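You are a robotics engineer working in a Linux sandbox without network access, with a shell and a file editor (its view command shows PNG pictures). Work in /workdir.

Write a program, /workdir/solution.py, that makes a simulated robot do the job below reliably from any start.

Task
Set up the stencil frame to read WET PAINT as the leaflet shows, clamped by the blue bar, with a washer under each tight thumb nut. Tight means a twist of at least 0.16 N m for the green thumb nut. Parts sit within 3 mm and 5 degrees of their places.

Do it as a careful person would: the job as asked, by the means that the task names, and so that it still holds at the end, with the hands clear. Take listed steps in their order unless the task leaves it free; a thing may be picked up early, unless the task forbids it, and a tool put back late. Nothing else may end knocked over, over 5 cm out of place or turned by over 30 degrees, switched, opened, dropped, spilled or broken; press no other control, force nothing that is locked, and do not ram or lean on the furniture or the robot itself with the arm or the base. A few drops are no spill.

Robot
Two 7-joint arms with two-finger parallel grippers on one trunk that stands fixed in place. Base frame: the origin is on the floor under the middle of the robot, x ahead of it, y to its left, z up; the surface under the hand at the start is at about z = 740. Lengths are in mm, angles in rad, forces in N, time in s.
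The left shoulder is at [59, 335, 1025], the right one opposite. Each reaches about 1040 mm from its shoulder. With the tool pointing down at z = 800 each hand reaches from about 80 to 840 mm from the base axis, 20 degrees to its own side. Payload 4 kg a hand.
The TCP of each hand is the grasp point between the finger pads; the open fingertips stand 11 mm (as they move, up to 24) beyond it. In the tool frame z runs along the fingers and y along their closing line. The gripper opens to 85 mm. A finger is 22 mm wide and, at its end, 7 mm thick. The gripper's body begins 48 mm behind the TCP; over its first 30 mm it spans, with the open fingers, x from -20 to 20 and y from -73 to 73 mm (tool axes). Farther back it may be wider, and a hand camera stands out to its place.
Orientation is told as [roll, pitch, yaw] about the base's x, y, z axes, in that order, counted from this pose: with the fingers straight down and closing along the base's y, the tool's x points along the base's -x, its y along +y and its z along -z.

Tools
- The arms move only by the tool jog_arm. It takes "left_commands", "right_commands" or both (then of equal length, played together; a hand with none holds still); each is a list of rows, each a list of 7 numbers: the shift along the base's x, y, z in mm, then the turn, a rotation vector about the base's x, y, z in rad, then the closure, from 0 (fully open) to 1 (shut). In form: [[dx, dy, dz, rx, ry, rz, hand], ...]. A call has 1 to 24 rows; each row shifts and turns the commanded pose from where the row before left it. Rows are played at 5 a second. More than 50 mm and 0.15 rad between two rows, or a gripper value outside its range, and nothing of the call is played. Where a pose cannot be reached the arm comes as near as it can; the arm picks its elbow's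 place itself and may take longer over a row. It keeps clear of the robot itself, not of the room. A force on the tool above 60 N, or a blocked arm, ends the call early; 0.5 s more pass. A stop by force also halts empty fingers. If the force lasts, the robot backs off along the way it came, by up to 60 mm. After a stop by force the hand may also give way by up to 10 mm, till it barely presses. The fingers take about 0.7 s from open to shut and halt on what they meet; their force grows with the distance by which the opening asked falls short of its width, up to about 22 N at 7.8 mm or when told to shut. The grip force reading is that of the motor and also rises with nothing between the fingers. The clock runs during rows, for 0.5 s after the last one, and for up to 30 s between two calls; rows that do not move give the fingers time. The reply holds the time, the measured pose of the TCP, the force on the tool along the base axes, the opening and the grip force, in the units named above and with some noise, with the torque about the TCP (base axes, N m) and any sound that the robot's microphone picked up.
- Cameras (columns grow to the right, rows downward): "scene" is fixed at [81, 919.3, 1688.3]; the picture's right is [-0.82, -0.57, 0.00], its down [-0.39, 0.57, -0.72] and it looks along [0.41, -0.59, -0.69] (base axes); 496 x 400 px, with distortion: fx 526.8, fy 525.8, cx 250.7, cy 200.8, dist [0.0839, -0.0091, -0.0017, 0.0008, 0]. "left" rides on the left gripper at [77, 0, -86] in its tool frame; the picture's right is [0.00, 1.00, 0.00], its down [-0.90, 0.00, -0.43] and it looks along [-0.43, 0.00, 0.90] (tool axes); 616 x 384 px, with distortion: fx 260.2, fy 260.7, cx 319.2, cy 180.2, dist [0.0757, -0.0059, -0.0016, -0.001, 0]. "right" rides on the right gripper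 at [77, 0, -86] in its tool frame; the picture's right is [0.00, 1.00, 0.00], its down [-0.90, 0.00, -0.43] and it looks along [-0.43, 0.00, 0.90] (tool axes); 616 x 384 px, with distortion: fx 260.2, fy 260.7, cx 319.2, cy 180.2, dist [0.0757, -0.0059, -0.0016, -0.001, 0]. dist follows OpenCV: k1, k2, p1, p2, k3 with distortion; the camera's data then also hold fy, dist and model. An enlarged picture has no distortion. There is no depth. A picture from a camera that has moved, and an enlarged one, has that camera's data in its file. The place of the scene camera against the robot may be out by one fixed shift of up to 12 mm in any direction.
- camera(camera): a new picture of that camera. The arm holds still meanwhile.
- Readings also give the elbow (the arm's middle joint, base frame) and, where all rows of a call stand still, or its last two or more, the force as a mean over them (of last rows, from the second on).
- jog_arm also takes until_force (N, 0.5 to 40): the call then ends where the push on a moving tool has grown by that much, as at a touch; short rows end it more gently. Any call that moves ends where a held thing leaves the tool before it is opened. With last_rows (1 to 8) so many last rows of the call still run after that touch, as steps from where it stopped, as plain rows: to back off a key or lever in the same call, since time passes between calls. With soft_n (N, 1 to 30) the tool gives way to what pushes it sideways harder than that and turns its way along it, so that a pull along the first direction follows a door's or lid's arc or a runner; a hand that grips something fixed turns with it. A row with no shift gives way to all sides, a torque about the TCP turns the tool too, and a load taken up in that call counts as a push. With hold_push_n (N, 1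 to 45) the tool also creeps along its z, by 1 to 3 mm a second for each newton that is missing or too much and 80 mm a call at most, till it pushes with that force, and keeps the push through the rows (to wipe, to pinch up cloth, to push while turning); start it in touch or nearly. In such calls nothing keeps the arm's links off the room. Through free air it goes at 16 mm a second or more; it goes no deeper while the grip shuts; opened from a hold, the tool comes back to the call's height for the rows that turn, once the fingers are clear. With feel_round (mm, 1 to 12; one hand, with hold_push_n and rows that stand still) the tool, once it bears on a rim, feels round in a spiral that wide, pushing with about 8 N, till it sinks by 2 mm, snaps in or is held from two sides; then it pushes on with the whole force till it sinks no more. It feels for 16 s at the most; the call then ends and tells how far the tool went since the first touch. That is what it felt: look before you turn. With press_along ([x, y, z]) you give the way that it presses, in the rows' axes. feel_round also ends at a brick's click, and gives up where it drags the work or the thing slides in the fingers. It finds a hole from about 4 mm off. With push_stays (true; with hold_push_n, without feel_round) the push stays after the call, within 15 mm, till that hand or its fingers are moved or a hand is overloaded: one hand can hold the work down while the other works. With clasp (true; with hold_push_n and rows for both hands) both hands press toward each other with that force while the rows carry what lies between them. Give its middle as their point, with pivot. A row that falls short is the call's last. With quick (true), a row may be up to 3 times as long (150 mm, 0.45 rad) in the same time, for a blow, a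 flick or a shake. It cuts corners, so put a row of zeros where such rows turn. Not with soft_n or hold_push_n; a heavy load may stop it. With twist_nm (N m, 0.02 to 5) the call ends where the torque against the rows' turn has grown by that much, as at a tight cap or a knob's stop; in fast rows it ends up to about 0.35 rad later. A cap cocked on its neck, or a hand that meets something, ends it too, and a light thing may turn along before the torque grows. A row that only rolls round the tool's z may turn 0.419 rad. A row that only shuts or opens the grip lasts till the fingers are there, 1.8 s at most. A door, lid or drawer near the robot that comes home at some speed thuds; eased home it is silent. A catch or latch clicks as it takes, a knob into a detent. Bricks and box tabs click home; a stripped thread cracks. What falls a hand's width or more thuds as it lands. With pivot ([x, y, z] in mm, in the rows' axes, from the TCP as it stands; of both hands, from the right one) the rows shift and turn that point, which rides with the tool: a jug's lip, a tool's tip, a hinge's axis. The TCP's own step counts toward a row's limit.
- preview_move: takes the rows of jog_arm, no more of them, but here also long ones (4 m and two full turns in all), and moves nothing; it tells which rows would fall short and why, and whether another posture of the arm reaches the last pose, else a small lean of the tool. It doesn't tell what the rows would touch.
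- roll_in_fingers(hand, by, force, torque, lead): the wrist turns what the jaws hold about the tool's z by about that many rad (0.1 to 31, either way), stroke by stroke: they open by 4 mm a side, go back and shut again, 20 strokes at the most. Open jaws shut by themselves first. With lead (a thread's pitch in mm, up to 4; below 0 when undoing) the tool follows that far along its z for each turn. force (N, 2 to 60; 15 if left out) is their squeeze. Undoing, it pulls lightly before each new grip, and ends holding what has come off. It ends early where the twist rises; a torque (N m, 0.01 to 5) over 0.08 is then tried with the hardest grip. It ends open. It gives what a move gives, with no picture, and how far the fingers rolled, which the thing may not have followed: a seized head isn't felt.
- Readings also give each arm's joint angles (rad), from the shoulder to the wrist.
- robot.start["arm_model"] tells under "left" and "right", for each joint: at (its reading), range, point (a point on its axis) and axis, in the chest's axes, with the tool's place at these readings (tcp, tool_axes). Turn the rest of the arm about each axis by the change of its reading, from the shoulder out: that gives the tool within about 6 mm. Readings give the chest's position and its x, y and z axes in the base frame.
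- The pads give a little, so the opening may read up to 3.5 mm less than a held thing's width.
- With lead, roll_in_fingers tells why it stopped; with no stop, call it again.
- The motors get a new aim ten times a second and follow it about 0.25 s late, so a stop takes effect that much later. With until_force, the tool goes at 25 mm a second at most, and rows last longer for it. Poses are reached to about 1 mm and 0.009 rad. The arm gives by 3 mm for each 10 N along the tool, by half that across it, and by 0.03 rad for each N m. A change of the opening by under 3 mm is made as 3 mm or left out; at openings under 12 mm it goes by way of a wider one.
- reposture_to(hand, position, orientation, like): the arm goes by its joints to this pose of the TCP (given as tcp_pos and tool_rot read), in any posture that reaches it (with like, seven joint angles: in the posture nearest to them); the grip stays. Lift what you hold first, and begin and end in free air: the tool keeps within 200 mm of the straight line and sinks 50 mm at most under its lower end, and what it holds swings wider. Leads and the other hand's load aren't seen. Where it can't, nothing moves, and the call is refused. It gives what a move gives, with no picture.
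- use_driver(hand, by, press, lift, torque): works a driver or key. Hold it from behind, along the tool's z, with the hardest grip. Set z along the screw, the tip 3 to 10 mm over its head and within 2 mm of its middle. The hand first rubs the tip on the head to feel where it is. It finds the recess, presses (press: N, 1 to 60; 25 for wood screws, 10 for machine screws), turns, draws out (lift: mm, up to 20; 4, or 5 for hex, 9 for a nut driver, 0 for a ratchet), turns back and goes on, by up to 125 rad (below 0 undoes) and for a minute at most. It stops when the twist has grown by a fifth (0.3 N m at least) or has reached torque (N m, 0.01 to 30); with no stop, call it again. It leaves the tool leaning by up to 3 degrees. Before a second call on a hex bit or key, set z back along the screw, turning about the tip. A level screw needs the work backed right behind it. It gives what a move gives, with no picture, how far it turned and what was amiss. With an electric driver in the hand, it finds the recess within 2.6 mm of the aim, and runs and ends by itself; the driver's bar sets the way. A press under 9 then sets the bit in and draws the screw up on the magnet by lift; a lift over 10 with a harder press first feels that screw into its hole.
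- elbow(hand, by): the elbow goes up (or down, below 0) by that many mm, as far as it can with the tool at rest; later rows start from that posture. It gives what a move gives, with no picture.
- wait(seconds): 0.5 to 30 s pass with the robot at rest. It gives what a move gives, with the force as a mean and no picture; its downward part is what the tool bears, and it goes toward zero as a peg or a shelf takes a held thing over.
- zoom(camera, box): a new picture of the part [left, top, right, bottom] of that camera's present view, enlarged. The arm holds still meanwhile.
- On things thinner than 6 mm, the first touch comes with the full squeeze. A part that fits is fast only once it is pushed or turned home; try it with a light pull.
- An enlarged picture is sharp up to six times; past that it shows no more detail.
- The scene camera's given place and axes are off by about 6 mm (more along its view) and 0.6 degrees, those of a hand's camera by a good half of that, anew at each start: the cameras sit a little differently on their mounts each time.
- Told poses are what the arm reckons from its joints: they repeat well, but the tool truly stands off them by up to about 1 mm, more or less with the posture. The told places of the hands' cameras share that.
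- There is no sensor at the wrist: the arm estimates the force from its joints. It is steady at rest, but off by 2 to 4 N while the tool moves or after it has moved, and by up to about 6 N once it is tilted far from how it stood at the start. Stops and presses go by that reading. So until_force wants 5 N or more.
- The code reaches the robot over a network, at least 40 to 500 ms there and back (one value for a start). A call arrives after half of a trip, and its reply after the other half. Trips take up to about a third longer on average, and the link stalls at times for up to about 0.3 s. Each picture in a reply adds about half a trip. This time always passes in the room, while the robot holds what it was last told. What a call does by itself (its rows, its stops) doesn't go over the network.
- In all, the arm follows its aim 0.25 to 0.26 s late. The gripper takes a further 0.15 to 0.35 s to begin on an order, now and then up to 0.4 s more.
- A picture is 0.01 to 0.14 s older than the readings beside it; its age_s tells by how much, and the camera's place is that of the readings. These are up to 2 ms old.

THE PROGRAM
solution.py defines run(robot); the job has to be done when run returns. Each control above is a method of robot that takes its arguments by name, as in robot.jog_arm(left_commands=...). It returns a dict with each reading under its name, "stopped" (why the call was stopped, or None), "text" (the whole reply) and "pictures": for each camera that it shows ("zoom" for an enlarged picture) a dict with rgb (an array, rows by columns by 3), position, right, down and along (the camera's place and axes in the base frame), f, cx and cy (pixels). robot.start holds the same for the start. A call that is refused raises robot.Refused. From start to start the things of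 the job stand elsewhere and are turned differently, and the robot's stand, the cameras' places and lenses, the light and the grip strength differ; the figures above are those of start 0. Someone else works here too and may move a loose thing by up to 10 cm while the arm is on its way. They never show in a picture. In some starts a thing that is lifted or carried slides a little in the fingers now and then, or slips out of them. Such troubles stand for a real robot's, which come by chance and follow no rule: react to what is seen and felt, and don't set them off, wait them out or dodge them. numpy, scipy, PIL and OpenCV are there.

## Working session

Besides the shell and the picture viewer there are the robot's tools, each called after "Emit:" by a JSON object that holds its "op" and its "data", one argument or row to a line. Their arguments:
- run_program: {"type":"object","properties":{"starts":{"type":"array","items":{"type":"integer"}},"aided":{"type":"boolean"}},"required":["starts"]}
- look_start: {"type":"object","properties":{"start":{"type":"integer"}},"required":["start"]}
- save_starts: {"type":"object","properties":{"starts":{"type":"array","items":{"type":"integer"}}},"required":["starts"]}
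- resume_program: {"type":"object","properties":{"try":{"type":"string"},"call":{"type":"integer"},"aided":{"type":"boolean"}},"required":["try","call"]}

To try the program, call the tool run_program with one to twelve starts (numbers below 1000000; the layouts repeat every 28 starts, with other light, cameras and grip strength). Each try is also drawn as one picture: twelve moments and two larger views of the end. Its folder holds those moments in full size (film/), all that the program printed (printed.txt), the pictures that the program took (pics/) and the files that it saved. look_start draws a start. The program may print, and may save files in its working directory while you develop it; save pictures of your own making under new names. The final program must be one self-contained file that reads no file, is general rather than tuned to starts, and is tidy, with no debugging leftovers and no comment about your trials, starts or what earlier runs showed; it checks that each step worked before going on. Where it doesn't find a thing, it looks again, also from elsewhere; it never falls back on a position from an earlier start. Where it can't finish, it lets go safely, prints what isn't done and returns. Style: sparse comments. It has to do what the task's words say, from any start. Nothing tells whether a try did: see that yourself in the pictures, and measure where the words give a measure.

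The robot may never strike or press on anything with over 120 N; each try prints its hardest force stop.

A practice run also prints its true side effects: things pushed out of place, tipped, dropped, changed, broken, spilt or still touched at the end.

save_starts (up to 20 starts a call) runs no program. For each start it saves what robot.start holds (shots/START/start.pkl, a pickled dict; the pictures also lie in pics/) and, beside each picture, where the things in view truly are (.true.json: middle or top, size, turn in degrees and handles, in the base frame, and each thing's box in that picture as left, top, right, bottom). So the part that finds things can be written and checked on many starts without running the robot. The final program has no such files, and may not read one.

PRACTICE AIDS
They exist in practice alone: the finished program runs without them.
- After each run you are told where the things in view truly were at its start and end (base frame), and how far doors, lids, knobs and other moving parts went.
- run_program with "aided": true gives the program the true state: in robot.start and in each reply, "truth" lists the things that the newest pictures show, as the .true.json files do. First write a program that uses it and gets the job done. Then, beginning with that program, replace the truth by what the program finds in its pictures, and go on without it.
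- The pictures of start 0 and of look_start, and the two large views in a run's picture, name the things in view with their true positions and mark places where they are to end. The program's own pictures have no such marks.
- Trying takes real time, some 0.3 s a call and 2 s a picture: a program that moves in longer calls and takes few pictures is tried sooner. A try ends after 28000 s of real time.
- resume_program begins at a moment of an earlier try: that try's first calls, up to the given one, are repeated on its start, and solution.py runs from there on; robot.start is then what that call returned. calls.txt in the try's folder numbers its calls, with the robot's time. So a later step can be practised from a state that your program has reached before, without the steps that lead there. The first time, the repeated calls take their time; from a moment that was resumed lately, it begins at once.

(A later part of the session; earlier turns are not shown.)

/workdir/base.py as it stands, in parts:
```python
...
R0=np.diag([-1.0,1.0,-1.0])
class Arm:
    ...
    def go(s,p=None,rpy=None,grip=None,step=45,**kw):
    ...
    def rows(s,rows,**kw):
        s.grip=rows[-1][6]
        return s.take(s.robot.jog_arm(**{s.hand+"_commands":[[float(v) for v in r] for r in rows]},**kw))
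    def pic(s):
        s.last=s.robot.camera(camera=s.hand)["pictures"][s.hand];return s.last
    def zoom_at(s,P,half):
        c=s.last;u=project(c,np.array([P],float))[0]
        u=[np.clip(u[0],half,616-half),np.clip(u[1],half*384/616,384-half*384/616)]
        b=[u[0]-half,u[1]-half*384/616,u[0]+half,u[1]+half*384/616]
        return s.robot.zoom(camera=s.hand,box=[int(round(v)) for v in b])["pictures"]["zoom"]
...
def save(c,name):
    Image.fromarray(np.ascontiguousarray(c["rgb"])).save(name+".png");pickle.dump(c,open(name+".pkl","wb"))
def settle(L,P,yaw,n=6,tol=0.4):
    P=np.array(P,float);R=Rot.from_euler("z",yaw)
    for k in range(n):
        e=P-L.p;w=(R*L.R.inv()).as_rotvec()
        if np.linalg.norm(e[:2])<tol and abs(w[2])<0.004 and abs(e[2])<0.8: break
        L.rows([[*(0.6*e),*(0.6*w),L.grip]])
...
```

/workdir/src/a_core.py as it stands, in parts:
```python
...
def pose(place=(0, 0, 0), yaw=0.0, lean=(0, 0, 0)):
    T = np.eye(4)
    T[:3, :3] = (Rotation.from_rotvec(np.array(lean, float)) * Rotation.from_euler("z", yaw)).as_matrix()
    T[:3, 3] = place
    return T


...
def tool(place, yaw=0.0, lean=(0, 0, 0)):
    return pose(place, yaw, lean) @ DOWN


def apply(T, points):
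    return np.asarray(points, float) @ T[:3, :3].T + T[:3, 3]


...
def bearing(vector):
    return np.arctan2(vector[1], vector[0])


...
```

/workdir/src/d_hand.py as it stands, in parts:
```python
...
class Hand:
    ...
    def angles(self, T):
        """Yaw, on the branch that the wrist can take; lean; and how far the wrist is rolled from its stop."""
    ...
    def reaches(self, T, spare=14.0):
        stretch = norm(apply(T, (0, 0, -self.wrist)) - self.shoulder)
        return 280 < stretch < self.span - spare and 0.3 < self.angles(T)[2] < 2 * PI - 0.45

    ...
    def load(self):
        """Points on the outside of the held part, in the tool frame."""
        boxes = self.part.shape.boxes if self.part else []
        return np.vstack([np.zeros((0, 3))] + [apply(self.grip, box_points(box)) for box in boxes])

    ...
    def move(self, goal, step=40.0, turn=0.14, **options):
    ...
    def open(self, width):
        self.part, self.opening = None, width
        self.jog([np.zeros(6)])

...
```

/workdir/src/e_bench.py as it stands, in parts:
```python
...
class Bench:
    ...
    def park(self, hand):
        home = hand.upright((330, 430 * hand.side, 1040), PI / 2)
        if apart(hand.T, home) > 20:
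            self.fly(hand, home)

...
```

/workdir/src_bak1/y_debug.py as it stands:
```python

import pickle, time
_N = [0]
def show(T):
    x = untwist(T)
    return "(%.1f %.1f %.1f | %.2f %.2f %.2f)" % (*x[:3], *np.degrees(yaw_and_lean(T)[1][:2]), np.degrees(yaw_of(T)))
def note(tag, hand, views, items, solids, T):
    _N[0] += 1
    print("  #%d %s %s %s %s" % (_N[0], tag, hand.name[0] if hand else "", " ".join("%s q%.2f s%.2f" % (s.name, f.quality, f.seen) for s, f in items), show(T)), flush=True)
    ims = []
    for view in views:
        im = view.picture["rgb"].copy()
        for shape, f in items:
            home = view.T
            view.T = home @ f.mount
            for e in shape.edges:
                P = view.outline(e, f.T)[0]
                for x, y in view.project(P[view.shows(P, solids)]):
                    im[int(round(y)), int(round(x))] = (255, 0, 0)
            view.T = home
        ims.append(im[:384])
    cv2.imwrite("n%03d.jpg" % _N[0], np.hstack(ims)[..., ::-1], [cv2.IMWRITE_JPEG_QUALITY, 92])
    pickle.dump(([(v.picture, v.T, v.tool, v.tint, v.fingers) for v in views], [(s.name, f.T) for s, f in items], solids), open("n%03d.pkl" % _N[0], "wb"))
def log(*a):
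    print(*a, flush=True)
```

View /tmp/a.png

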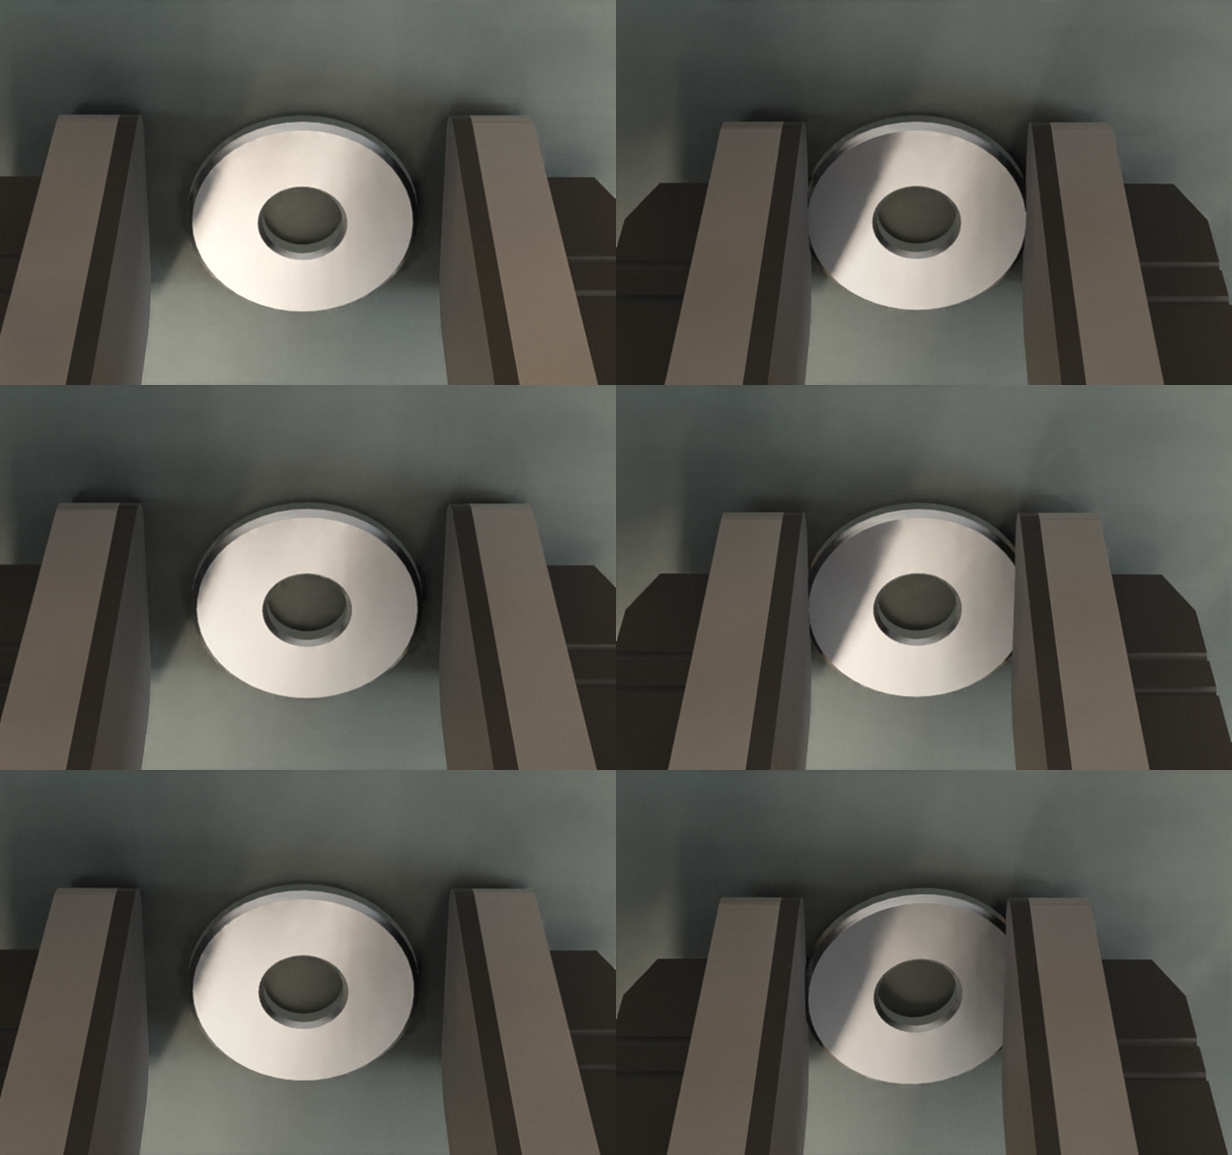

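```bash
cd /workdir && sed -n '/^def snap/,$p' runs/032_start0/solution.py; cut -c1-190 runs/032_start0/printed.txt | head -60; python - <<'E'
import pickle,numpy as np
s=pickle.load(open("shots/1/start.pkl","rb"))
m=s["arm_model"]["left"]
for k in m: print(k,np.round(np.array(m[k],float),2).tolist() if k!="note" else m[k])
E
```

```text
def snap(L,name,P=None,h=110):
    c=L.pic();c["tcp"]=L.p.copy();save(c,name)
    if P is not None: save(L.zoom_at(P,h),name+"_z")

def run(robot):
    np.set_printoptions(precision=2,suppress=True)
    L=Arm(robot,"left")
    g=lambda w:1-w/85
    Y=np.radians(172)
    L.go([611,423,900],[0,0,1.5],grip=g(31));L.go([611,423,830],[0,0,Y]);L.go([611,423,790],step=15);settle(L,[611,423,790],Y)
    L.go([611,423,776.6],step=5);L.rows([[0,0,0,0,0,0,1]]);show(L,"grip")
    L.go([611,423,810],step=15);L.go([500,400,810]);L.go([500,400,767],step=10);L.rows([[0,0,0,0,0,0,g(34)]]);L.go([500,400,830])
    def where():
        t=[t for t in robot.camera(camera="left")["truth"] if "steel washer" in t["name"] and t["centre"][1]>200][0]
        return np.array(t["centre"],float)
    def attempt(tag, opening, rpy, press, closing):
        c=where(); R=Rot.from_euler("xyz",rpy)
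        tip=c-[0,0,1]+R.apply([0,0,24])
        L.go(tip+[0,0,40],rpy,grip=g(opening));L.go(tip+[0,0,9],step=15)
        for _ in range(3):
            e=tip+[0,0,9]-L.p; L.rows([[*(0.6*e),0,0,0,L.grip]])
        L.rows([[0,0,-1,0,0,0,L.grip]]*16,until_force=press); z=L.p[2]; f=L.r["left_contact_force"][2]
        closing()
        w=L.r["left_gripper_width"]; f2=L.r["left_contact_force"][2]
        L.rows([[0,0,4,0,0,0,1]]*3); w2=L.r["left_gripper_width"]
        L.go(L.p+[0,0,25],step=10); c2=where()
        print(tag,"touch z",z,"F",f,"shut w",w,"F",f2,"lift w",w2,L.r["left_gripper_width"],"washer",c,c2,flush=True)
        if c2[2]>750:
            snap(L,"ok_"+tag,c2,40)
            L.go(L.p-[0,0,c2[2]-744],step=10);L.rows([[0,0,0,0,0,0,g(34)]])
        L.go([*L.p[:2],830],[0,0,Y],grip=g(34))
    shut=lambda:L.rows([[0,0,0,0,0,0,1]])
    attempt("plain",27,[0,0,Y],6,shut)
    attempt("hard",27,[0,0,Y],20,shut)
    attempt("backoff",27,[0,0,Y],6,lambda:(L.rows([[0,0,1.5,0,0,0,L.grip]]),shut()))
    attempt("push",27,[0,0,Y],6,lambda:L.rows([[0,0,0,0,0,0,L.grip]]*3+[[0,0,0,0,0,0,1]]*6,hold_push_n=8))
    attempt("slow",27,[0,0,Y],6,lambda:L.rows([[0,0,0,0,0,0,g(w)] for w in (24,24,21,21,18,18,15,15)]))
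    attempt("swing",27,[0,0.3,Y],6,shut)
    attempt("cant",27,[0.06,0,Y],6,shut)
    attempt("cant2",27,[0.15,0,Y],6,shut)
grip [610.6 422.9 776.7] [0.003, 0.002, 2.999] F [0.4, 0.9, -0.2] T [-0.11, -0.17, 0.26] w 20.0 21.6 None []
plain touch z 764.0 F -1.0 shut w 0.0 F 2.3 lift w 0.0 0.0 washer [501. 401. 741.] [501. 400. 741.]
hard touch z 763.7 F 12.6 shut w 1.6 F 15.7 lift w 0.4 0.0 washer [501. 400. 741.] [500. 400. 741.]
backoff touch z 763.6 F 0.1 shut w 0.0 F 1.9 lift w 0.0 0.0 washer [500. 400. 741.] [500. 399. 741.]
push touch z 763.8 F 0.1 shut w 0.0 F -1.3 lift w 0.0 0.0 washer [500. 399. 741.] [500. 399. 741.]
slow touch z 763.9 F -0.9 shut w 15.9 F 3.1 lift w 0.0 0.0 washer [500. 399. 741.] [500. 398. 741.]
swing touch z 766.0 F -0.7 shut w 0.0 F 1.2 lift w 0.0 0.0 washer [500. 398. 741.] [501. 397. 741.]
cant touch z 764.8 F -0.7 shut w 0.0 F 2.3 lift w 0.0 0.0 washer [501. 397. 741.] [500. 389. 741.]
cant2 touch z 766.2 F 0.6 shut w 0.0 F -1.3 lift w 0.0 0.0 washer [500. 389. 741.] [499. 385. 741.]
at [-0.06, 0.33, -0.37, 1.42, 0.12, 1.42, 2.83]
range [[-3.05, 3.05], [-2.2, 2.2], [-3.05, 3.05], [0.03, 2.53], [-3.05, 3.05], [-2.04, 2.04], [-3.05, 3.05]]
point [[60.0, 330.0, -128.4], [59.7, 335.4, 0.0], [127.4, 345.5, 199.0], [193.5, 343.3, 398.8], [387.6, 273.8, 367.3], [487.1, 241.4, 350.9], [487.0, 241.4, 183.5]]
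axis [[0.0, 0.0, -1.0], [-0.06, 1.0, 0.0], [0.32, 0.02, 0.95], [0.29, 0.95, -0.12], [0.94, -0.3, -0.15], [0.31, 0.95, 0.0], [-0.0, 0.0, -1.0]]
slides [0.0, 0.0, 0.0, 0.0, 0.0, 0.0, 0.0]
tcp [487.0, 241.5, 41.4]
tool_axes [[-1.0, -0.0, 0.0], [-0.0, 1.0, 0.0], [-0.0, 0.0, -1.0]]
```

```bash
cd /workdir && cat base.py > solution.py && cat >> solution.py <<'E'
def tr(L, name, near):
    c = L.robot.camera(camera="left")
    ts = [t for t in c.get("truth", []) if name in t["name"]]
    L.last = c["pictures"]["left"]
    return min(ts, key=lambda t: np.linalg.norm(np.array(t["centre"][:2]) - near[:2])) if ts else None
def G(w): return 1 - w / 85
def st(L, w, n=2): return L.rows([[0, 0, 0, 0, 0, 0, G(w)]] * n)
def fine(L, p, rpy, n=4):
    R = Rot.from_euler("xyz", rpy)
    for _ in range(n):
        e = np.array(p) - L.p; w = (R * L.R.inv()).as_rotvec()
        if np.abs(e).max() < 0.3: break
        L.rows([[*(0.6 * e), *(0.6 * w), L.grip]])
def brief(L, tag): print(tag, L.p, "Fz", L.r["left_contact_force"][2], "w", L.r["left_gripper_width"], L.r["left_finger_force"], str(L.r["stopped"])[:50], flush=True)
def run(robot):
    L = Arm(robot, "left")
    yaw = np.radians(59 + 90)
    L.go((653, 508, 830), (0, 0, yaw), G(31))
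    settle(L, (653, 508, 795), yaw)
    for z in (780.0, 779.3, 778.6, 778.0, 777.3):
        L.go((653, 508, z), step=6); fine(L, (653, 508, z), (0, 0, yaw)); brief(L, "depth %.1f" % (757 + 24 - z))
        st(L, 0); brief(L, "   shut")
        if L.r["left_gripper_width"] > 15 and z < 779: break
        st(L, 31)
    L.go((653, 508, 830)); brief(L, "lifted")
    P = np.array([480., 520, 0]); yaw = 1.5 * np.pi
    L.go(P + (0, 0, 830), (0, 0, 3.6)); L.go(P + (0, 0, 830), (0, 0, yaw)); L.go(P + (0, 0, 775)); L.go(P + (0, 0, 762), step=3, until_force=6); brief(L, "down")
    st(L, 31); L.go(P + (0, 0, 800))
    for k, (swing, ahead, press) in enumerate(((0.8, 0, 6), (1.0, 0, 6), (1.0, 0, 16), (1.15, 0, 6), (1.15, 1.5, 6), (1.15, 0, 16), (0, 0, 35))):
        t = tr(L, "washer", P); print("swing", swing, ahead, press, t and t["centre"])
        P = np.array([*t["centre"][:2], 740])
        rpy = (0, swing, yaw); R = Rot.from_euler("xyz", rpy)
        corner = R.apply(R0 @ np.array([-10.5 * (swing > 0), 0, 23.5]))
        p = P - corner + (0, ahead, 0)
        st(L, 27)
        L.go(p + (0, 0, 40), rpy); L.go(p + (0, 0, 8)); fine(L, p + (0, 0, 8), rpy)
        L.rows([[0, 0, -1, 0, 0, 0, L.grip]] * 24, until_force=press); brief(L, " touch %.1f" % (L.p[2] - p[2]))
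        L.pic(); save(L.zoom_at(P + (0, 0, 1), 52), "%d_a" % k)
        st(L, 0); brief(L, " shut")
        L.pic(); save(L.zoom_at(P + (0, 0, 1), 52), "%d_b" % k)
        L.rows([[0, 0, 3, 0, 0, 0, L.grip]] * 8); brief(L, " up")
        t = tr(L, "washer", P); print("   now", t and t["centre"])
        if t and t["centre"][2] > 745:
            save(L.zoom_at(np.array(t["centre"]), 70), "%d_c" % k)
            L.rows([[0, 0, -2, 0, 0, 0, L.grip]] * 14, until_force=6)
        st(L, 31); L.go(L.p + (0, 0, 40))
E
```

```text
(no output)
```

Emit:
{"op": "run_program", "data": {
  "starts": [1],
  "aided": true
}}

```text
start 1: the program ran to its end; ended at 198 s after 177 calls; force stops 0; side effects: none; picture: runs/036_start1/film.png
truly, at the start (base frame, mm): stencil frame middle [576.0, 231.0, 761.0], turned -89.0 degrees; letter stencil middle [696.0, 81.0, 748.0], turned -94.0 degrees; letter stencil middle [681.0, 337.0, 748.0], turned -91.0 degrees; letter stencil middle [770.0, -80.0, 748.0], turned 55.0 degrees; blank stencil middle [697.0, 195.0, 748.0], turned -92.0 degrees; letter stencil middle [761.0, 503.0, 748.0], turned 53.0 degrees; letter stencil middle [689.0, 15.0, 748.0], turned -101.0 degrees; letter stencil middle [689.0, 256.0, 748.0], turned -84.0 degrees; letter stencil middle [686.0, 396.0, 748.0], turned -85.0 degrees; letter stencil middle [693.0, 139.0, 748.0], turned -89.0 degrees; blue clamp bar middle [397.0, 197.0, 746.0], turned -81.0 degrees; steel washer middle [653.0, 508.0, 757.0], turned 59.0 degrees; steel washer middle [632.0, -83.0, 757.0], turned 86.0 degrees; green thumb nut middle [593.0, 572.0, 748.0], turned -135.0 degrees; green thumb nut middle [507.0, -52.0, 748.0], turned 99.0 degrees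; orange end disc middle [520.0, -240.0, 745.0], turned 90.0 degrees
truly, at the end (base frame, mm): stencil frame middle [576.0, 231.0, 761.0], turned -89.0 degrees; letter stencil middle [696.0, 81.0, 748.0], turned -94.0 degrees; letter stencil middle [681.0, 337.0, 748.0], turned -91.0 degrees; letter stencil middle [770.0, -80.0, 748.0], turned 55.0 degrees; blank stencil middle [697.0, 195.0, 748.0], turned -92.0 degrees; letter stencil middle [761.0, 503.0, 748.0], turned 53.0 degrees; letter stencil middle [689.0, 15.0, 748.0], turned -101.0 degrees; letter stencil middle [689.0, 256.0, 748.0], turned -84.0 degrees; letter stencil middle [687.0, 395.0, 748.0], turned -85.0 degrees; letter stencil middle [693.0, 139.0, 748.0], turned -89.0 degrees; blue clamp bar middle [397.0, 197.0, 746.0], turned -81.0 degrees; steel washer middle [669.0, 519.0, 741.0], turned 44.0 degrees; steel washer middle [632.0, -83.0, 757.0], turned 86.0 degrees; green thumb nut middle [593.0, 572.0, 748.0], turned -135.0 degrees; green thumb nut middle [507.0, -52.0, 748.0], turned 99.0 degrees; washer rest middle [693.0, 550.0, 748.0], turned -96.0 degrees
depth 1.0 [653.2 507.9 780. ] Fz 0.7 w 31.7 0.1 None
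   shut [653.3 508.  781.8] Fz 2.6 w 0.0 18.9 None
depth 1.7 [653.3 508.  779.5] Fz 0.1 w 30.7 0.1 None
   shut [653.2 508.  779.5] Fz 0.1 w 20.1 28.3 None
depth 2.4 [653.5 508.  778.6] Fz -0.5 w 30.7 0.0 None
   shut [653.9 508.7 781.5] Fz 3.2 w 0.0 19.3 None
depth 3.0 [652.8 507.8 777.7] Fz -1.1 w 30.7 0.0 None
   shut [653. 508. 778.] Fz -0.6 w 7.9 28.8 None
depth 3.7 [653.1 508.  776.6] Fz 0.1 w 31.7 0.1 None
   shut [653.1 507.9 777. ] Fz 0.2 w 7.9 28.7 None
lifted [652.8 507.7 830. ] Fz -1.1 w 30.7 0.0 None
down [480.5 519.  763.4] Fz 2.1 w 30.7 0.0 stopped in row 5 (left hand): the force on the too
swing 0.8 0 6 [645.0, 493.0, 749.0]
 touch 8.6 [646.3 484.  772.5] Fz 0.5 w 26.7 0.1 stopped in row 6 (left hand): the force on the too
 shut [646.  483.7 772.1] Fz -0.4 w 0.0 23.5 None
 up [646.4 484.1 795.7] Fz -2.5 w 0.0 24.2 None
   now [647.0, 505.0, 749.0]
swing 1.0 0 6 [652.0, 508.0, 749.0]
 touch 8.8 [652.7 493.8 770.3] Fz 0.7 w 26.7 0.1 stopped in row 5 (left hand): the force on the too
 shut [652.9 492.1 770.5] Fz 2.0 w 0.0 23.0 None
 up [652.2 492.7 794. ] Fz -1.0 w 0.0 23.0 None
   now [648.0, 517.0, 749.0]
swing 1.0 0 16 [652.0, 518.0, 749.0]
 touch 8.5 [653.2 503.9 770. ] Fz 1.4 w 27.1 0.0 stopped in row 14 (left hand): the force on the to
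 shut [653.3 503.2 770.5] Fz 2.2 w 18.5 28.7 None
 up [652.3 503.4 793.1] Fz -2.6 w 18.5 28.7 None
   now [652.0, 519.0, 772.0]
swing 1.15 0 6 [653.0, 521.0, 749.0]
 touch 9.4 [653.5 503.9 768.6] Fz 2.4 w 27.1 0.0 stopped in row 5 (left hand): the force on the too
 shut [654.  503.7 768.8] Fz 3.7 w 18.5 28.7 None
 up [653.8 504.  791.7] Fz -3.0 w 18.5 29.0 None
   now [654.0, 522.0, 772.0]
swing 1.15 1.5 6 [655.0, 522.0, 749.0]
 touch 9.8 [656.4 506.1 769. ] Fz 1.7 w 27.7 0.1 stopped in row 6 (left hand): the force on the too
 shut [656.6 506.  769.1] Fz 3.1 w 18.8 28.7 None
 up [655.9 505.8 791.7] Fz -2.7 w 18.8 28.9 None
   now [656.0, 523.0, 772.0]
swing 1.15 0 16 [657.0, 524.0, 749.0]
 touch 9.0 [658.4 507.1 768.2] Fz 3.9 w 27.7 0.1 stopped in row 12 (left hand): the force on the to
 shut [658.5 507.  768.5] Fz 4.3 w 18.8 29.0 None
 up [658.3 506.7 791.5] Fz -1.5 w 18.8 28.4 None
   now [658.0, 524.0, 772.0]
swing 0 0 35 [658.0, 524.0, 749.0]
 touch -25.8 [650.9 522.8 737.7] Fz 10.7 w 80.9 2.2 None
 shut [651.7 522.9 738.3] Fz 11.1 w 80.9 3.1 None
 up [648.3 524.1 764. ] Fz 15.8 w 17.5 20.8 None
   now [659.0, 518.0, 741.0]
```

```bash
cd /workdir && cat runs/036_start1/printed.txt
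```

```text
depth 1.0 [653.2 507.9 780. ] Fz 0.7 w 31.7 0.1 None
   shut [653.3 508.  781.8] Fz 2.6 w 0.0 18.9 None
depth 1.7 [653.3 508.  779.5] Fz 0.1 w 30.7 0.1 None
   shut [653.2 508.  779.5] Fz 0.1 w 20.1 28.3 None
depth 2.4 [653.5 508.  778.6] Fz -0.5 w 30.7 0.0 None
   shut [653.9 508.7 781.5] Fz 3.2 w 0.0 19.3 None
depth 3.0 [652.8 507.8 777.7] Fz -1.1 w 30.7 0.0 None
   shut [653. 508. 778.] Fz -0.6 w 7.9 28.8 None
depth 3.7 [653.1 508.  776.6] Fz 0.1 w 31.7 0.1 None
   shut [653.1 507.9 777. ] Fz 0.2 w 7.9 28.7 None
lifted [652.8 507.7 830. ] Fz -1.1 w 30.7 0.0 None
down [480.5 519.  763.4] Fz 2.1 w 30.7 0.0 stopped in row 5 (left hand): the force on the too
swing 0.8 0 6 [645.0, 493.0, 749.0]
 touch 8.6 [646.3 484.  772.5] Fz 0.5 w 26.7 0.1 stopped in row 6 (left hand): the force on the too
 shut [646.  483.7 772.1] Fz -0.4 w 0.0 23.5 None
 up [646.4 484.1 795.7] Fz -2.5 w 0.0 24.2 None
   now [647.0, 505.0, 749.0]
swing 1.0 0 6 [652.0, 508.0, 749.0]
 touch 8.8 [652.7 493.8 770.3] Fz 0.7 w 26.7 0.1 stopped in row 5 (left hand): the force on the too
 shut [652.9 492.1 770.5] Fz 2.0 w 0.0 23.0 None
 up [652.2 492.7 794. ] Fz -1.0 w 0.0 23.0 None
   now [648.0, 517.0, 749.0]
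swing 1.0 0 16 [652.0, 518.0, 749.0]
 touch 8.5 [653.2 503.9 770. ] Fz 1.4 w 27.1 0.0 stopped in row 14 (left hand): the force on the to
 shut [653.3 503.2 770.5] Fz 2.2 w 18.5 28.7 None
 up [652.3 503.4 793.1] Fz -2.6 w 18.5 28.7 None
   now [652.0, 519.0, 772.0]
swing 1.15 0 6 [653.0, 521.0, 749.0]
 touch 9.4 [653.5 503.9 768.6] Fz 2.4 w 27.1 0.0 stopped in row 5 (left hand): the force on the too
 shut [654.  503.7 768.8] Fz 3.7 w 18.5 28.7 None
 up [653.8 504.  791.7] Fz -3.0 w 18.5 29.0 None
   now [654.0, 522.0, 772.0]
swing 1.15 1.5 6 [655.0, 522.0, 749.0]
 touch 9.8 [656.4 506.1 769. ] Fz 1.7 w 27.7 0.1 stopped in row 6 (left hand): the force on the too
 shut [656.6 506.  769.1] Fz 3.1 w 18.8 28.7 None
 up [655.9 505.8 791.7] Fz -2.7 w 18.8 28.9 None
   now [656.0, 523.0, 772.0]
swing 1.15 0 16 [657.0, 524.0, 749.0]
 touch 9.0 [658.4 507.1 768.2] Fz 3.9 w 27.7 0.1 stopped in row 12 (left hand): the force on the to
 shut [658.5 507.  768.5] Fz 4.3 w 18.8 29.0 None
 up [658.3 506.7 791.5] Fz -1.5 w 18.8 28.4 None
   now [658.0, 524.0, 772.0]
swing 0 0 35 [658.0, 524.0, 749.0]
 touch -25.8 [650.9 522.8 737.7] Fz 10.7 w 80.9 2.2 None
 shut [651.7 522.9 738.3] Fz 11.1 w 80.9 3.1 None
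 up [648.3 524.1 764. ] Fz 15.8 w 17.5 20.8 None
   now [659.0, 518.0, 741.0]
```

```bash
cd /workdir && sed -i 's/for z in (780.0, 779.3, 778.6, 778.0, 777.3):/for z in (776.6,):/; s/((0.8, 0, 6), (1.0, 0, 6), (1.0, 0, 16), (1.15, 0, 6), (1.15, 1.5, 6), (1.15, 0, 16), (0, 0, 35))/((0.5, 0, 6), (0.65, 0, 6), (0.8, 0, 6), (0.8, 0, 16), (1.0, 0, 6), (1.0, 1.5, 6), (1.0, -1.5, 6), (1.15, 0, 6))/' solution.py && grep -n "776.6\|enumerate" solution.py
```

```text
72:    for z in (776.6,):
81:    for k, (swing, ahead, press) in enumerate(((0.5, 0, 6), (0.65, 0, 6), (0.8, 0, 6), (0.8, 0, 16), (1.0, 0, 6), (1.0, 1.5, 6), (1.0, -1.5, 6), (1.15, 0, 6))):
```

Emit:
{"op": "run_program", "data": {
  "starts": [1],
  "aided": true
}}

```text
start 1: the program ran to its end; ended at 171 s after 163 calls; force stops 0; side effects: none; picture: runs/037_start1/film.png
truly, at the start (base frame, mm): stencil frame middle [576.0, 231.0, 761.0], turned -89.0 degrees; letter stencil middle [696.0, 81.0, 748.0], turned -94.0 degrees; letter stencil middle [681.0, 337.0, 748.0], turned -91.0 degrees; letter stencil middle [770.0, -80.0, 748.0], turned 55.0 degrees; blank stencil middle [697.0, 195.0, 748.0], turned -92.0 degrees; letter stencil middle [761.0, 503.0, 748.0], turned 53.0 degrees; letter stencil middle [689.0, 15.0, 748.0], turned -101.0 degrees; letter stencil middle [689.0, 256.0, 748.0], turned -84.0 degrees; letter stencil middle [686.0, 396.0, 748.0], turned -85.0 degrees; letter stencil middle [693.0, 139.0, 748.0], turned -89.0 degrees; blue clamp bar middle [397.0, 197.0, 746.0], turned -81.0 degrees; steel washer middle [653.0, 508.0, 757.0], turned 59.0 degrees; steel washer middle [632.0, -83.0, 757.0], turned 86.0 degrees; green thumb nut middle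 [593.0, 572.0, 748.0], turned -135.0 degrees; green thumb nut middle [507.0, -52.0, 748.0], turned 99.0 degrees; orange end disc middle [520.0, -240.0, 745.0], turned 90.0 degrees
truly, at the end (base frame, mm): stencil frame middle [576.0, 231.0, 761.0], turned -89.0 degrees; letter stencil middle [696.0, 81.0, 748.0], turned -94.0 degrees; letter stencil middle [681.0, 337.0, 748.0], turned -91.0 degrees; letter stencil middle [770.0, -80.0, 748.0], turned 55.0 degrees; blank stencil middle [697.0, 195.0, 748.0], turned -92.0 degrees; letter stencil middle [761.0, 503.0, 748.0], turned 53.0 degrees; letter stencil middle [689.0, 15.0, 748.0], turned -101.0 degrees; letter stencil middle [689.0, 256.0, 748.0], turned -84.0 degrees; letter stencil middle [686.0, 396.0, 748.0], turned -85.0 degrees; letter stencil middle [693.0, 139.0, 748.0], turned -89.0 degrees; blue clamp bar middle [397.0, 197.0, 746.0], turned -81.0 degrees; steel washer middle [484.0, 546.0, 741.0], turned 164.0 degrees; steel washer middle [632.0, -83.0, 757.0], turned 86.0 degrees; green thumb nut middle [593.0, 572.0, 748.0], turned -135.0 degrees; green thumb nut middle [507.0, -52.0, 748.0], turned 99.0 degrees; washer rest middle [653.0, 508.0, 748.0], turned -121.0 degrees
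depth 4.4 [653.3 508.4 776.9] Fz 0.5 w 31.7 0.0 None
   shut [652.8 507.9 777.1] Fz 0.0 w 20.1 28.5 None
lifted [652.8 508.7 829.6] Fz -0.3 w 20.1 28.8 None
down [480.9 519.9 764.2] Fz 4.6 w 20.1 28.7 None
swing 0.5 0 6 [480.0, 519.0, 741.0]
 touch 0.6 [479.6 516.5 766.3] Fz 0.2 w 26.7 0.1 stopped in row 11 (left hand): the force on the to
 shut [480.3 516.  768. ] Fz 2.3 w 0.0 19.1 None
 up [479.8 516.4 775.7] Fz -1.3 w 0.0 23.5 stopped in row 4 (left hand): the held thing left 
   now [481.0, 520.0, 741.0]
swing 0.65 0 6 [481.0, 520.0, 741.0]
 touch 0.7 [481.  514.1 765.8] Fz 1.7 w 26.7 0.2 stopped in row 12 (left hand): the force on the to
 shut [481.2 514.2 765.9] Fz 1.3 w 0.0 23.7 None
 up [480.5 514.1 789.9] Fz -1.3 w 0.0 23.4 None
   now [480.0, 532.0, 741.0]
swing 0.8 0 6 [480.0, 532.0, 741.0]
 touch 1.1 [480.2 522.4 765. ] Fz 0.2 w 26.7 0.1 stopped in row 11 (left hand): the force on the to
 shut [480.4 522.4 765.5] Fz 1.1 w 18.8 28.5 None
 up [479.2 522.3 788.6] Fz -1.9 w 18.8 28.9 None
   now [480.0, 531.0, 764.0]
swing 0.8 0 16 [480.0, 531.0, 741.0]
 touch 0.8 [480.5 521.6 764.7] Fz 1.8 w 26.7 0.1 stopped in row 15 (left hand): the force on the to
 shut [480.7 521.6 765.2] Fz 3.0 w 18.5 28.6 None
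 up [480.2 521.2 787.9] Fz -1.1 w 18.5 29.0 None
   now [481.0, 531.0, 764.0]
swing 1.0 0 6 [481.0, 531.0, 741.0]
 touch 1.0 [480.7 516.5 762.5] Fz 0.8 w 27.1 0.1 stopped in row 10 (left hand): the force on the to
 shut [480.9 516.4 762.7] Fz 0.9 w 18.5 29.0 None
 up [480.4 516.7 787.1] Fz -0.7 w 18.5 28.7 None
   now [481.0, 531.0, 765.0]
swing 1.0 1.5 6 [482.0, 531.0, 741.0]
 touch 0.8 [481.5 518.4 762.3] Fz 0.7 w 27.7 0.0 stopped in row 11 (left hand): the force on the to
 shut [481.6 518.3 762.5] Fz 1.0 w 18.8 28.6 None
 up [481.4 518.2 786.1] Fz -2.0 w 18.8 28.0 None
   now [482.0, 531.0, 764.0]
swing 1.0 -1.5 6 [483.0, 531.0, 741.0]
 touch 0.9 [482.9 514.7 762.4] Fz -0.5 w 27.7 0.1 stopped in row 12 (left hand): the force on the to
 shut [483.3 515.  762.5] Fz -0.7 w 0.0 23.6 None
 up [483.6 515.1 786. ] Fz -2.6 w 0.0 23.6 None
   now [484.0, 545.0, 741.0]
swing 1.15 0 6 [484.0, 545.0, 741.0]
 touch 1.0 [484.4 527.2 760.2] Fz 1.7 w 26.7 0.0 stopped in row 10 (left hand): the force on the to
 shut [484.2 527.3 760.3] Fz 1.4 w 18.5 28.7 None
 up [484.1 528.  783.7] Fz -1.3 w 18.5 29.0 None
   now [484.0, 546.0, 764.0]
```

```bash
cd /workdir && for r in runs/0{27,28,29,30,31,33,34}_*; do n=$(grep -c "^HELD" $r/printed.txt); [ $n -gt 0 ] && { echo == $r; grep -E "^HELD|^PLAN" $r/printed.txt | cut -c1-130 | grep -A1 "^HELD"; }; done
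```

```text
== runs/033_start0
HELD N stencil width 0.0 of 2.0 at [642.5 169.9 792.3] before [719.8 329.2 791.2] stopped in row 8 (left hand): the held thing lef
PLAN N stencil (666.4 219.3 738.8 | -0.17 0.32 -30.34) (-3, 'left', '(0.0 -37.0 28.8 | 0.00 0.00 180.00)')
--
HELD T stencil width 0.0 of 2.0 at [ 741.1 -165.9  792.3] before [ 741.4 -166.   751.3] stopped in row 4 (right hand): the held th
PLAN T stencil (741.0 -165.8 739.1 | 0.17 0.33 -95.70) (-2, 'right', '(0.0 -37.0 28.8 | 0.00 0.00 180.00)')
HELD T stencil width 0.0 of 2.0 at [ 740.8 -165.   792. ] before [ 741.2 -165.1  752.2] stopped in row 3 (right hand): the held th
PLAN T stencil (740.4 -165.6 739.2 | 0.15 0.28 -95.08) (3, 'right', '(0.0 -37.0 28.8 | 0.00 0.00 180.00)')
== runs/034_start0
HELD T stencil width 0.0 of 2.0 at [617.  -68.4 793.5] before [ 741.5 -166.5  791.1] stopped in row 5 (right hand): the held thing
PLAN T stencil (695.2 -124.4 739.1 | 0.04 0.38 -93.59) (-1, 'right', '(0.0 -37.0 28.8 | 0.00 0.00 180.00)')
HELD T stencil width 0.0 of 2.0 at [ 694.8 -123.8  793.1] before [ 694.  -124.2  750.7] stopped in row 4 (right hand): the held th
PLAN T stencil (689.5 -124.9 739.2 | 0.11 0.32 -88.68) (2, 'right', '(0.0 -37.0 28.8 | 0.00 0.00 180.00)')
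== runs/034_start8
HELD E stencil width 0.0 of 1.9 at [733.  360.6 793.1] before [732.7 360.8 751.6] stopped in row 4 (left hand): the held thing lef
PLAN E stencil (729.2 360.3 739.6 | -0.01 0.19 -85.80) (-2, 'left', '(0.0 -37.0 28.8 | 0.00 0.00 180.00)')
--
HELD T stencil width 0.0 of 1.9 at [736.2 -68.5 751.1] before [736.6 -67.9 739.3] None
PLAN T stencil (736.3 -67.5 739.1 | 0.30 0.10 -111.57) (-2, 'right', '(0.0 -37.0 28.8 | 0.00 0.00 180.00)')
--
HELD nut width 0.0 of 25.6 at [494.   39.9 792.7] before [466.9  45.7 792.5] stopped in row 5 (left hand): the held thing left the
PLAN nut (490.5 84.2 740.7 | -13.99 -2.28 -3.49) (2, 'left', '(0.0 0.0 27.8 | 0.00 0.00 60.00)')
```

```bash
cd /workdir && cat src/[a-f]_*.py src/y_debug.py > solution.py && cat >> solution.py <<'E'

def run(robot):
    job = Job(robot); hand = job.hands[0]; hand.opening = 27
    job.park(job.hands[1])
    last = {}
    read = hand.read
    def reading(reply):
        last.update(reply); return read(reply)
    hand.read = reading
    for place in ((380, 330), (550, 480), (600, 50), (680, 300)):
        P = np.array([*place, 830.]); out = bearing(P - hand.shoulder)
        hand.move(tool(P + (0, 0, 30), out + PI))
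        for swing, phis in ((1.0, (-125, -90, -55, -25, 25, 55, 90, 125)), (-0.65, (-125, -90, -55, 55, 90, 125))):
            for phi in phis:
                yaw = out + np.radians(phi) + (PI if swing > 0 else 0)
                T = pose(P, yaw) @ pose(lean=(0, swing, 0)) @ DOWN
                W = apply(T, (0, 0, -hand.wrist))
                if W[0] > 740 or not hand.reaches(T): print(place, swing, phi, "skip", round(norm(W - hand.shoulder)), round(hand.angles(T)[2], 2)); continue
                try:
                    hand.move(tool(P, yaw)); j0 = last["left_joint angles"]
                    hand.move(T); res = "ok"
                except Trouble as e: res = str(e)[:70]
                print(place, swing, phi, "stretch", round(norm(W - hand.shoulder)), "roll %.2f" % hand.angles(T)[2], "true %.2f" % hand.roll, np.round(j0[4:], 2), np.round(last["left_joint angles"], 2), np.round(last["left_elbow"]), res, flush=True)
                try: hand.move(tool(P, yaw))
                except Trouble as e: print("   back", e)
E
```

```text
(no output)
```

Emit:
{"op": "run_program", "data": {
  "starts": [1],
  "aided": true
}}

```text
start 1: the program ran to its end; ended at 307 s after 131 calls; force stops 0; side effects: none; picture: runs/038_start1/film.png
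truly, at the start (base frame, mm): stencil frame middle [576.0, 231.0, 761.0], turned -89.0 degrees; letter stencil middle [696.0, 81.0, 748.0], turned -94.0 degrees; letter stencil middle [681.0, 337.0, 748.0], turned -91.0 degrees; letter stencil middle [770.0, -80.0, 748.0], turned 55.0 degrees; blank stencil middle [697.0, 195.0, 748.0], turned -92.0 degrees; letter stencil middle [761.0, 503.0, 748.0], turned 53.0 degrees; letter stencil middle [689.0, 15.0, 748.0], turned -101.0 degrees; letter stencil middle [689.0, 256.0, 748.0], turned -84.0 degrees; letter stencil middle [686.0, 396.0, 748.0], turned -85.0 degrees; letter stencil middle [693.0, 139.0, 748.0], turned -89.0 degrees; blue clamp bar middle [397.0, 197.0, 746.0], turned -81.0 degrees; steel washer middle [653.0, 508.0, 757.0], turned 59.0 degrees; steel washer middle [632.0, -83.0, 757.0], turned 86.0 degrees; green thumb nut middle [593.0, 572.0, 748.0], turned -135.0 degrees; green thumb nut middle [507.0, -52.0, 748.0], turned 99.0 degrees; orange end disc middle [520.0, -240.0, 745.0], turned 90.0 degrees
truly, at the end (base frame, mm): stencil frame middle [576.0, 231.0, 761.0], turned -89.0 degrees; letter stencil middle [696.0, 81.0, 748.0], turned -94.0 degrees; letter stencil middle [681.0, 337.0, 748.0], turned -91.0 degrees; letter stencil middle [770.0, -80.0, 748.0], turned 55.0 degrees; blank stencil middle [697.0, 195.0, 748.0], turned -92.0 degrees; letter stencil middle [761.0, 503.0, 748.0], turned 53.0 degrees; letter stencil middle [689.0, 15.0, 748.0], turned -101.0 degrees; letter stencil middle [689.0, 284.0, 748.0], turned -101.0 degrees; letter stencil middle [686.0, 396.0, 748.0], turned -85.0 degrees; letter stencil middle [693.0, 139.0, 748.0], turned -89.0 degrees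; blue clamp bar middle [397.0, 197.0, 746.0], turned -81.0 degrees; steel washer middle [653.0, 508.0, 757.0], turned 59.0 degrees; steel washer middle [632.0, -83.0, 757.0], turned 86.0 degrees; green thumb nut middle [593.0, 572.0, 748.0], turned -135.0 degrees; green thumb nut middle [507.0, -52.0, 748.0], turned 99.0 degrees; stencil leaflet middle [851.0, 214.0, 873.0], turned -91.0 degrees
-0.34] [ 1.3   1.    0.79  2.09 -0.3  -0.47 -0.67] [ 164.  -12. 1247.] ok
(600, 50) 1.0 55 stretch 510 roll 4.53 true 4.78 [-0.21  1.1  -0.82] [ 1.49  1.22  1.03  1.68  0.15  0.4  -1.63] [ 101.  -65. 1164.] ok
(600, 50) 1.0 90 stretch 665 roll 5.12 true 5.05 [-0.32  1.11 -1.36] [ 1.17  1.32  0.82  0.93  0.16  1.36 -1.91] [ 226.  -44. 1123.] ok
(600, 50) 1.0 125 skip 790 5.6
(600, 50) -0.65 -125 skip 737 3.89
(600, 50) -0.65 -90 stretch 641 roll 4.42 true 4.15 [-0.3   1.11 -1.37] [ 0.19  1.06  0.03  1.03 -0.66  1.35 -1.01] [ 421.  266. 1232.] ok
(600, 50) -0.65 -55 stretch 529 roll 5.03 true 4.29 [-0.42  1.14 -1.91] [ 0.2   0.84  0.03  1.56 -0.98  0.8  -1.14] [ 367.  275. 1307.] ok
(600, 50) -0.65 55 stretch 529 roll 1.26 true 2.02 [0.49 1.15 1.9 ] [ 0.71  0.83 -0.1   1.57  1.03  0.82  1.13] [ 299.  130. 1308.] ok
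(600, 50) -0.65 90 stretch 641 roll 1.87 true 2.14 [0.36 1.12 1.36] [ 0.74  1.05 -0.07  1.05  0.69  1.34  1.  ] [ 332.   87. 1235.] ok
(600, 50) -0.65 125 skip 737 2.39
(680, 300) 1.0 -125 skip 800 0.69
(680, 300) 1.0 -90 stretch 674 roll 1.17 true 1.21 [0.28 1.13 1.42] [-0.57  1.38 -0.76  0.79 -0.2   1.44  1.93] [ 403.  559. 1109.] ok
(680, 300) 1.0 -55 stretch 519 roll 1.76 true 1.40 [0.15 1.14 0.88] [-0.88  1.25 -0.96  1.56 -0.25  0.47  1.74] [ 305.  643. 1163.] ok
(680, 300) 1.0 -25 stretch 402 roll 2.43 true 2.12 [0.01 1.13 0.44] [-0.83  1.15 -0.93  1.99  0.07 -0.39  1.02] [ 311.  617. 1203.] ok
(680, 300) 1.0 25 stretch 402 roll 3.86 true 3.73 [-0.23  1.13 -0.28] [ 0.83  1.    0.76  2.05 -0.36 -0.46 -0.59] [ 304.   71. 1249.] ok
(680, 300) 1.0 55 stretch 519 roll 4.53 true 4.74 [-0.23  1.13 -0.82] [ 1.03  1.23  1.03  1.63  0.13  0.44 -1.6 ] [ 271.   -7. 1162.] ok
(680, 300) 1.0 90 stretch 674 roll 5.11 true 5.03 [-0.33  1.15 -1.36] [ 0.72  1.35  0.83  0.87  0.15  1.39 -1.89] [ 374.   65. 1114.] ok
(680, 300) 1.0 125 skip 800 5.59
(680, 300) -0.65 -125 skip 747 3.89
(680, 300) -0.65 -90 stretch 651 roll 4.42 true 4.17 [-0.32  1.15 -1.36] [-0.22  1.08  0.05  0.98 -0.67  1.37 -1.03] [ 421.  418. 1223.] ok
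(680, 300) -0.65 -55 stretch 539 roll 5.03 true 4.32 [-0.44  1.17 -1.91] [-0.22  0.86  0.04  1.51 -0.96  0.83 -1.18] [ 368.  406. 1301.] ok
(680, 300) -0.65 55 stretch 539 roll 1.25 true 1.96 [0.46 1.18 1.93] [ 0.3   0.85 -0.05  1.52  0.98  0.81  1.18] [ 363.  240. 1302.] ok
(680, 300) -0.65 90 stretch 651 roll 1.86 true 2.10 [0.32 1.15 1.39] [ 0.33  1.08 -0.03  0.98  0.66  1.35  1.04] [ 413.  216. 1224.] ok
(680, 300) -0.65 125 skip 747 2.39
```

```bash
cd /workdir && head -32 runs/038_start1/printed.txt
```

```text
(380, 330) 1.0 -125 stretch 517 roll 0.53 true 0.66 [0.28 0.54 1.92] [-0.75  1.07 -0.56  1.58 -0.09  1.4   2.48] [ 325.  585. 1229.] ok
(380, 330) 1.0 -90 stretch 414 roll 0.89 true 0.72 [0.15 0.52 1.43] [-1.11  1.01 -0.65  1.95 -0.32  0.95  2.42] [ 211.  650. 1253.] ok
(380, 330) 1.0 -55 skip 275 1.29
(380, 330) 1.0 -25 skip 141 1.79
(380, 330) 1.0 25 skip 141 4.49
(380, 330) 1.0 55 skip 275 5.0
(380, 330) 1.0 90 stretch 414 roll 5.39 true 4.95 [-0.55  0.61 -0.96] [ 1.39  1.24  1.14  2.01 -0.19  0.88 -1.8 ] [ 140.  -62. 1157.] ok
(380, 330) 1.0 125 stretch 517 roll 5.75 true 5.23 [-0.67  0.67 -1.44] [ 1.01  1.24  1.05  1.64 -0.22  1.4  -2.09] [ 280.   -4. 1158.] ok
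(380, 330) -0.65 -125 stretch 458 roll 3.76 true 3.28 [-0.4   0.58 -0.51] [-0.1   0.75  0.36  1.83 -0.56  1.27 -0.14] [ 346.  365. 1331.] ok
(380, 330) -0.65 -90 stretch 375 roll 4.18 true 3.38 [-0.53  0.61 -0.98] [-0.22  0.65  0.44  2.12 -0.89  1.1  -0.24] [ 310.  391. 1357.] ok
(380, 330) -0.65 -55 skip 268 4.7
(380, 330) -0.65 55 skip 268 1.58
(380, 330) -0.65 90 stretch 375 roll 2.10 true 2.57 [0.16 0.52 1.43] [0.69 0.63 0.22 2.13 0.62 0.82 0.57] [ 255.  176. 1364.] ok
(380, 330) -0.65 125 stretch 458 roll 2.53 true 2.65 [0.01 0.52 0.97] [0.5  0.73 0.22 1.84 0.28 1.11 0.49] [ 309.  201. 1339.] ok
(550, 480) 1.0 -125 stretch 695 roll 0.65 true 0.81 [0.2  0.88 2.04] [-0.73  1.38 -0.48  0.64 -0.2   1.92  2.33] [ 364.  609. 1108.] ok
(550, 480) 1.0 -90 stretch 575 roll 1.10 true 0.94 [0.05 0.86 1.54] [-1.04  1.15 -0.55  1.33 -0.42  1.22  2.2 ] [ 247.  664. 1200.] ok
(550, 480) 1.0 -55 stretch 421 roll 1.65 true 0.92 [-0.09  0.87  1.05] [-1.39  1.13 -0.88  1.92 -0.67  0.38  2.22] [ 121.  704. 1209.] ok
(550, 480) 1.0 -25 stretch 298 roll 2.32 true 1.77 [-0.22  0.88  0.63] [-1.4   1.26 -1.08  2.32 -0.1  -0.6   1.37] [ 118.  725. 1158.] ok
(550, 480) 1.0 25 stretch 298 roll 3.96 true 3.60 [-0.46  0.93 -0.04] [ 0.47  0.89  0.55  2.37 -0.52 -0.76 -0.46] [ 355.  186. 1288.] ok
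(550, 480) 1.0 55 stretch 421 roll 4.63 true 4.53 [-0.36  0.91 -0.65] [ 0.94  1.25  1.16  1.99 -0.18  0.27 -1.39] [ 305.   13. 1153.] ok
(550, 480) 1.0 90 stretch 575 roll 5.18 true 4.98 [-0.47  0.93 -1.17] [ 0.66  1.27  1.02  1.4  -0.02  1.12 -1.84] [ 384.   89. 1143.] ok
(550, 480) 1.0 125 skip 695 5.64
(550, 480) -0.65 -125 stretch 640 roll 3.86 true 3.66 [-0.32  0.9  -0.68] [-0.47  1.05  0.18  1.04 -0.53  1.61 -0.52] [ 385.  500. 1232.] ok
(550, 480) -0.65 -90 stretch 547 roll 4.36 true 3.86 [-0.45  0.93 -1.19] [-0.53  0.88  0.21  1.48 -0.81  1.24 -0.72] [ 337.  499. 1292.] ok
(550, 480) -0.65 -55 stretch 435 roll 4.96 true 3.99 [-0.57  0.97 -1.71] [-0.59  0.71  0.1   1.89 -1.15  0.78 -0.85] [ 284.  487. 1344.] ok
(550, 480) -0.65 55 stretch 435 roll 1.32 true 2.10 [0.41 0.92 1.86] [0.26 0.71 0.3  1.91 0.92 0.54 1.04] [ 327.  263. 1343.] ok
(550, 480) -0.65 90 stretch 547 roll 1.92 true 2.27 [0.24 0.87 1.38] [0.1  0.87 0.07 1.48 0.63 1.12 0.87] [ 380.  305. 1297.] ok
(550, 480) -0.65 125 stretch 640 roll 2.42 true 2.48 [0.1  0.86 0.89] [-0.    1.05  0.11  1.04  0.34  1.55  0.66] [ 426.  338. 1232.] ok
(600, 50) 1.0 -125 skip 790 0.69
(600, 50) 1.0 -90 stretch 665 roll 1.17 true 1.24 [0.37 1.13 1.35] [-0.2   1.39 -0.87  0.88 -0.1   1.38  1.9 ] [ 463.  420. 1107.] ok
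(600, 50) 1.0 -55 stretch 510 roll 1.75 true 1.55 [0.24 1.1  0.82] [-0.51  1.29 -1.04  1.61 -0.05  0.43  1.59] [ 407.  534. 1147.] ok
(600, 50) 1.0 -25 stretch 392 roll 2.42 true 2.30 [0.1  1.1  0.39] [-0.38  1.1  -0.86  2.04  0.22 -0.43  0.84] [ 403.  477. 1219.] ok
```

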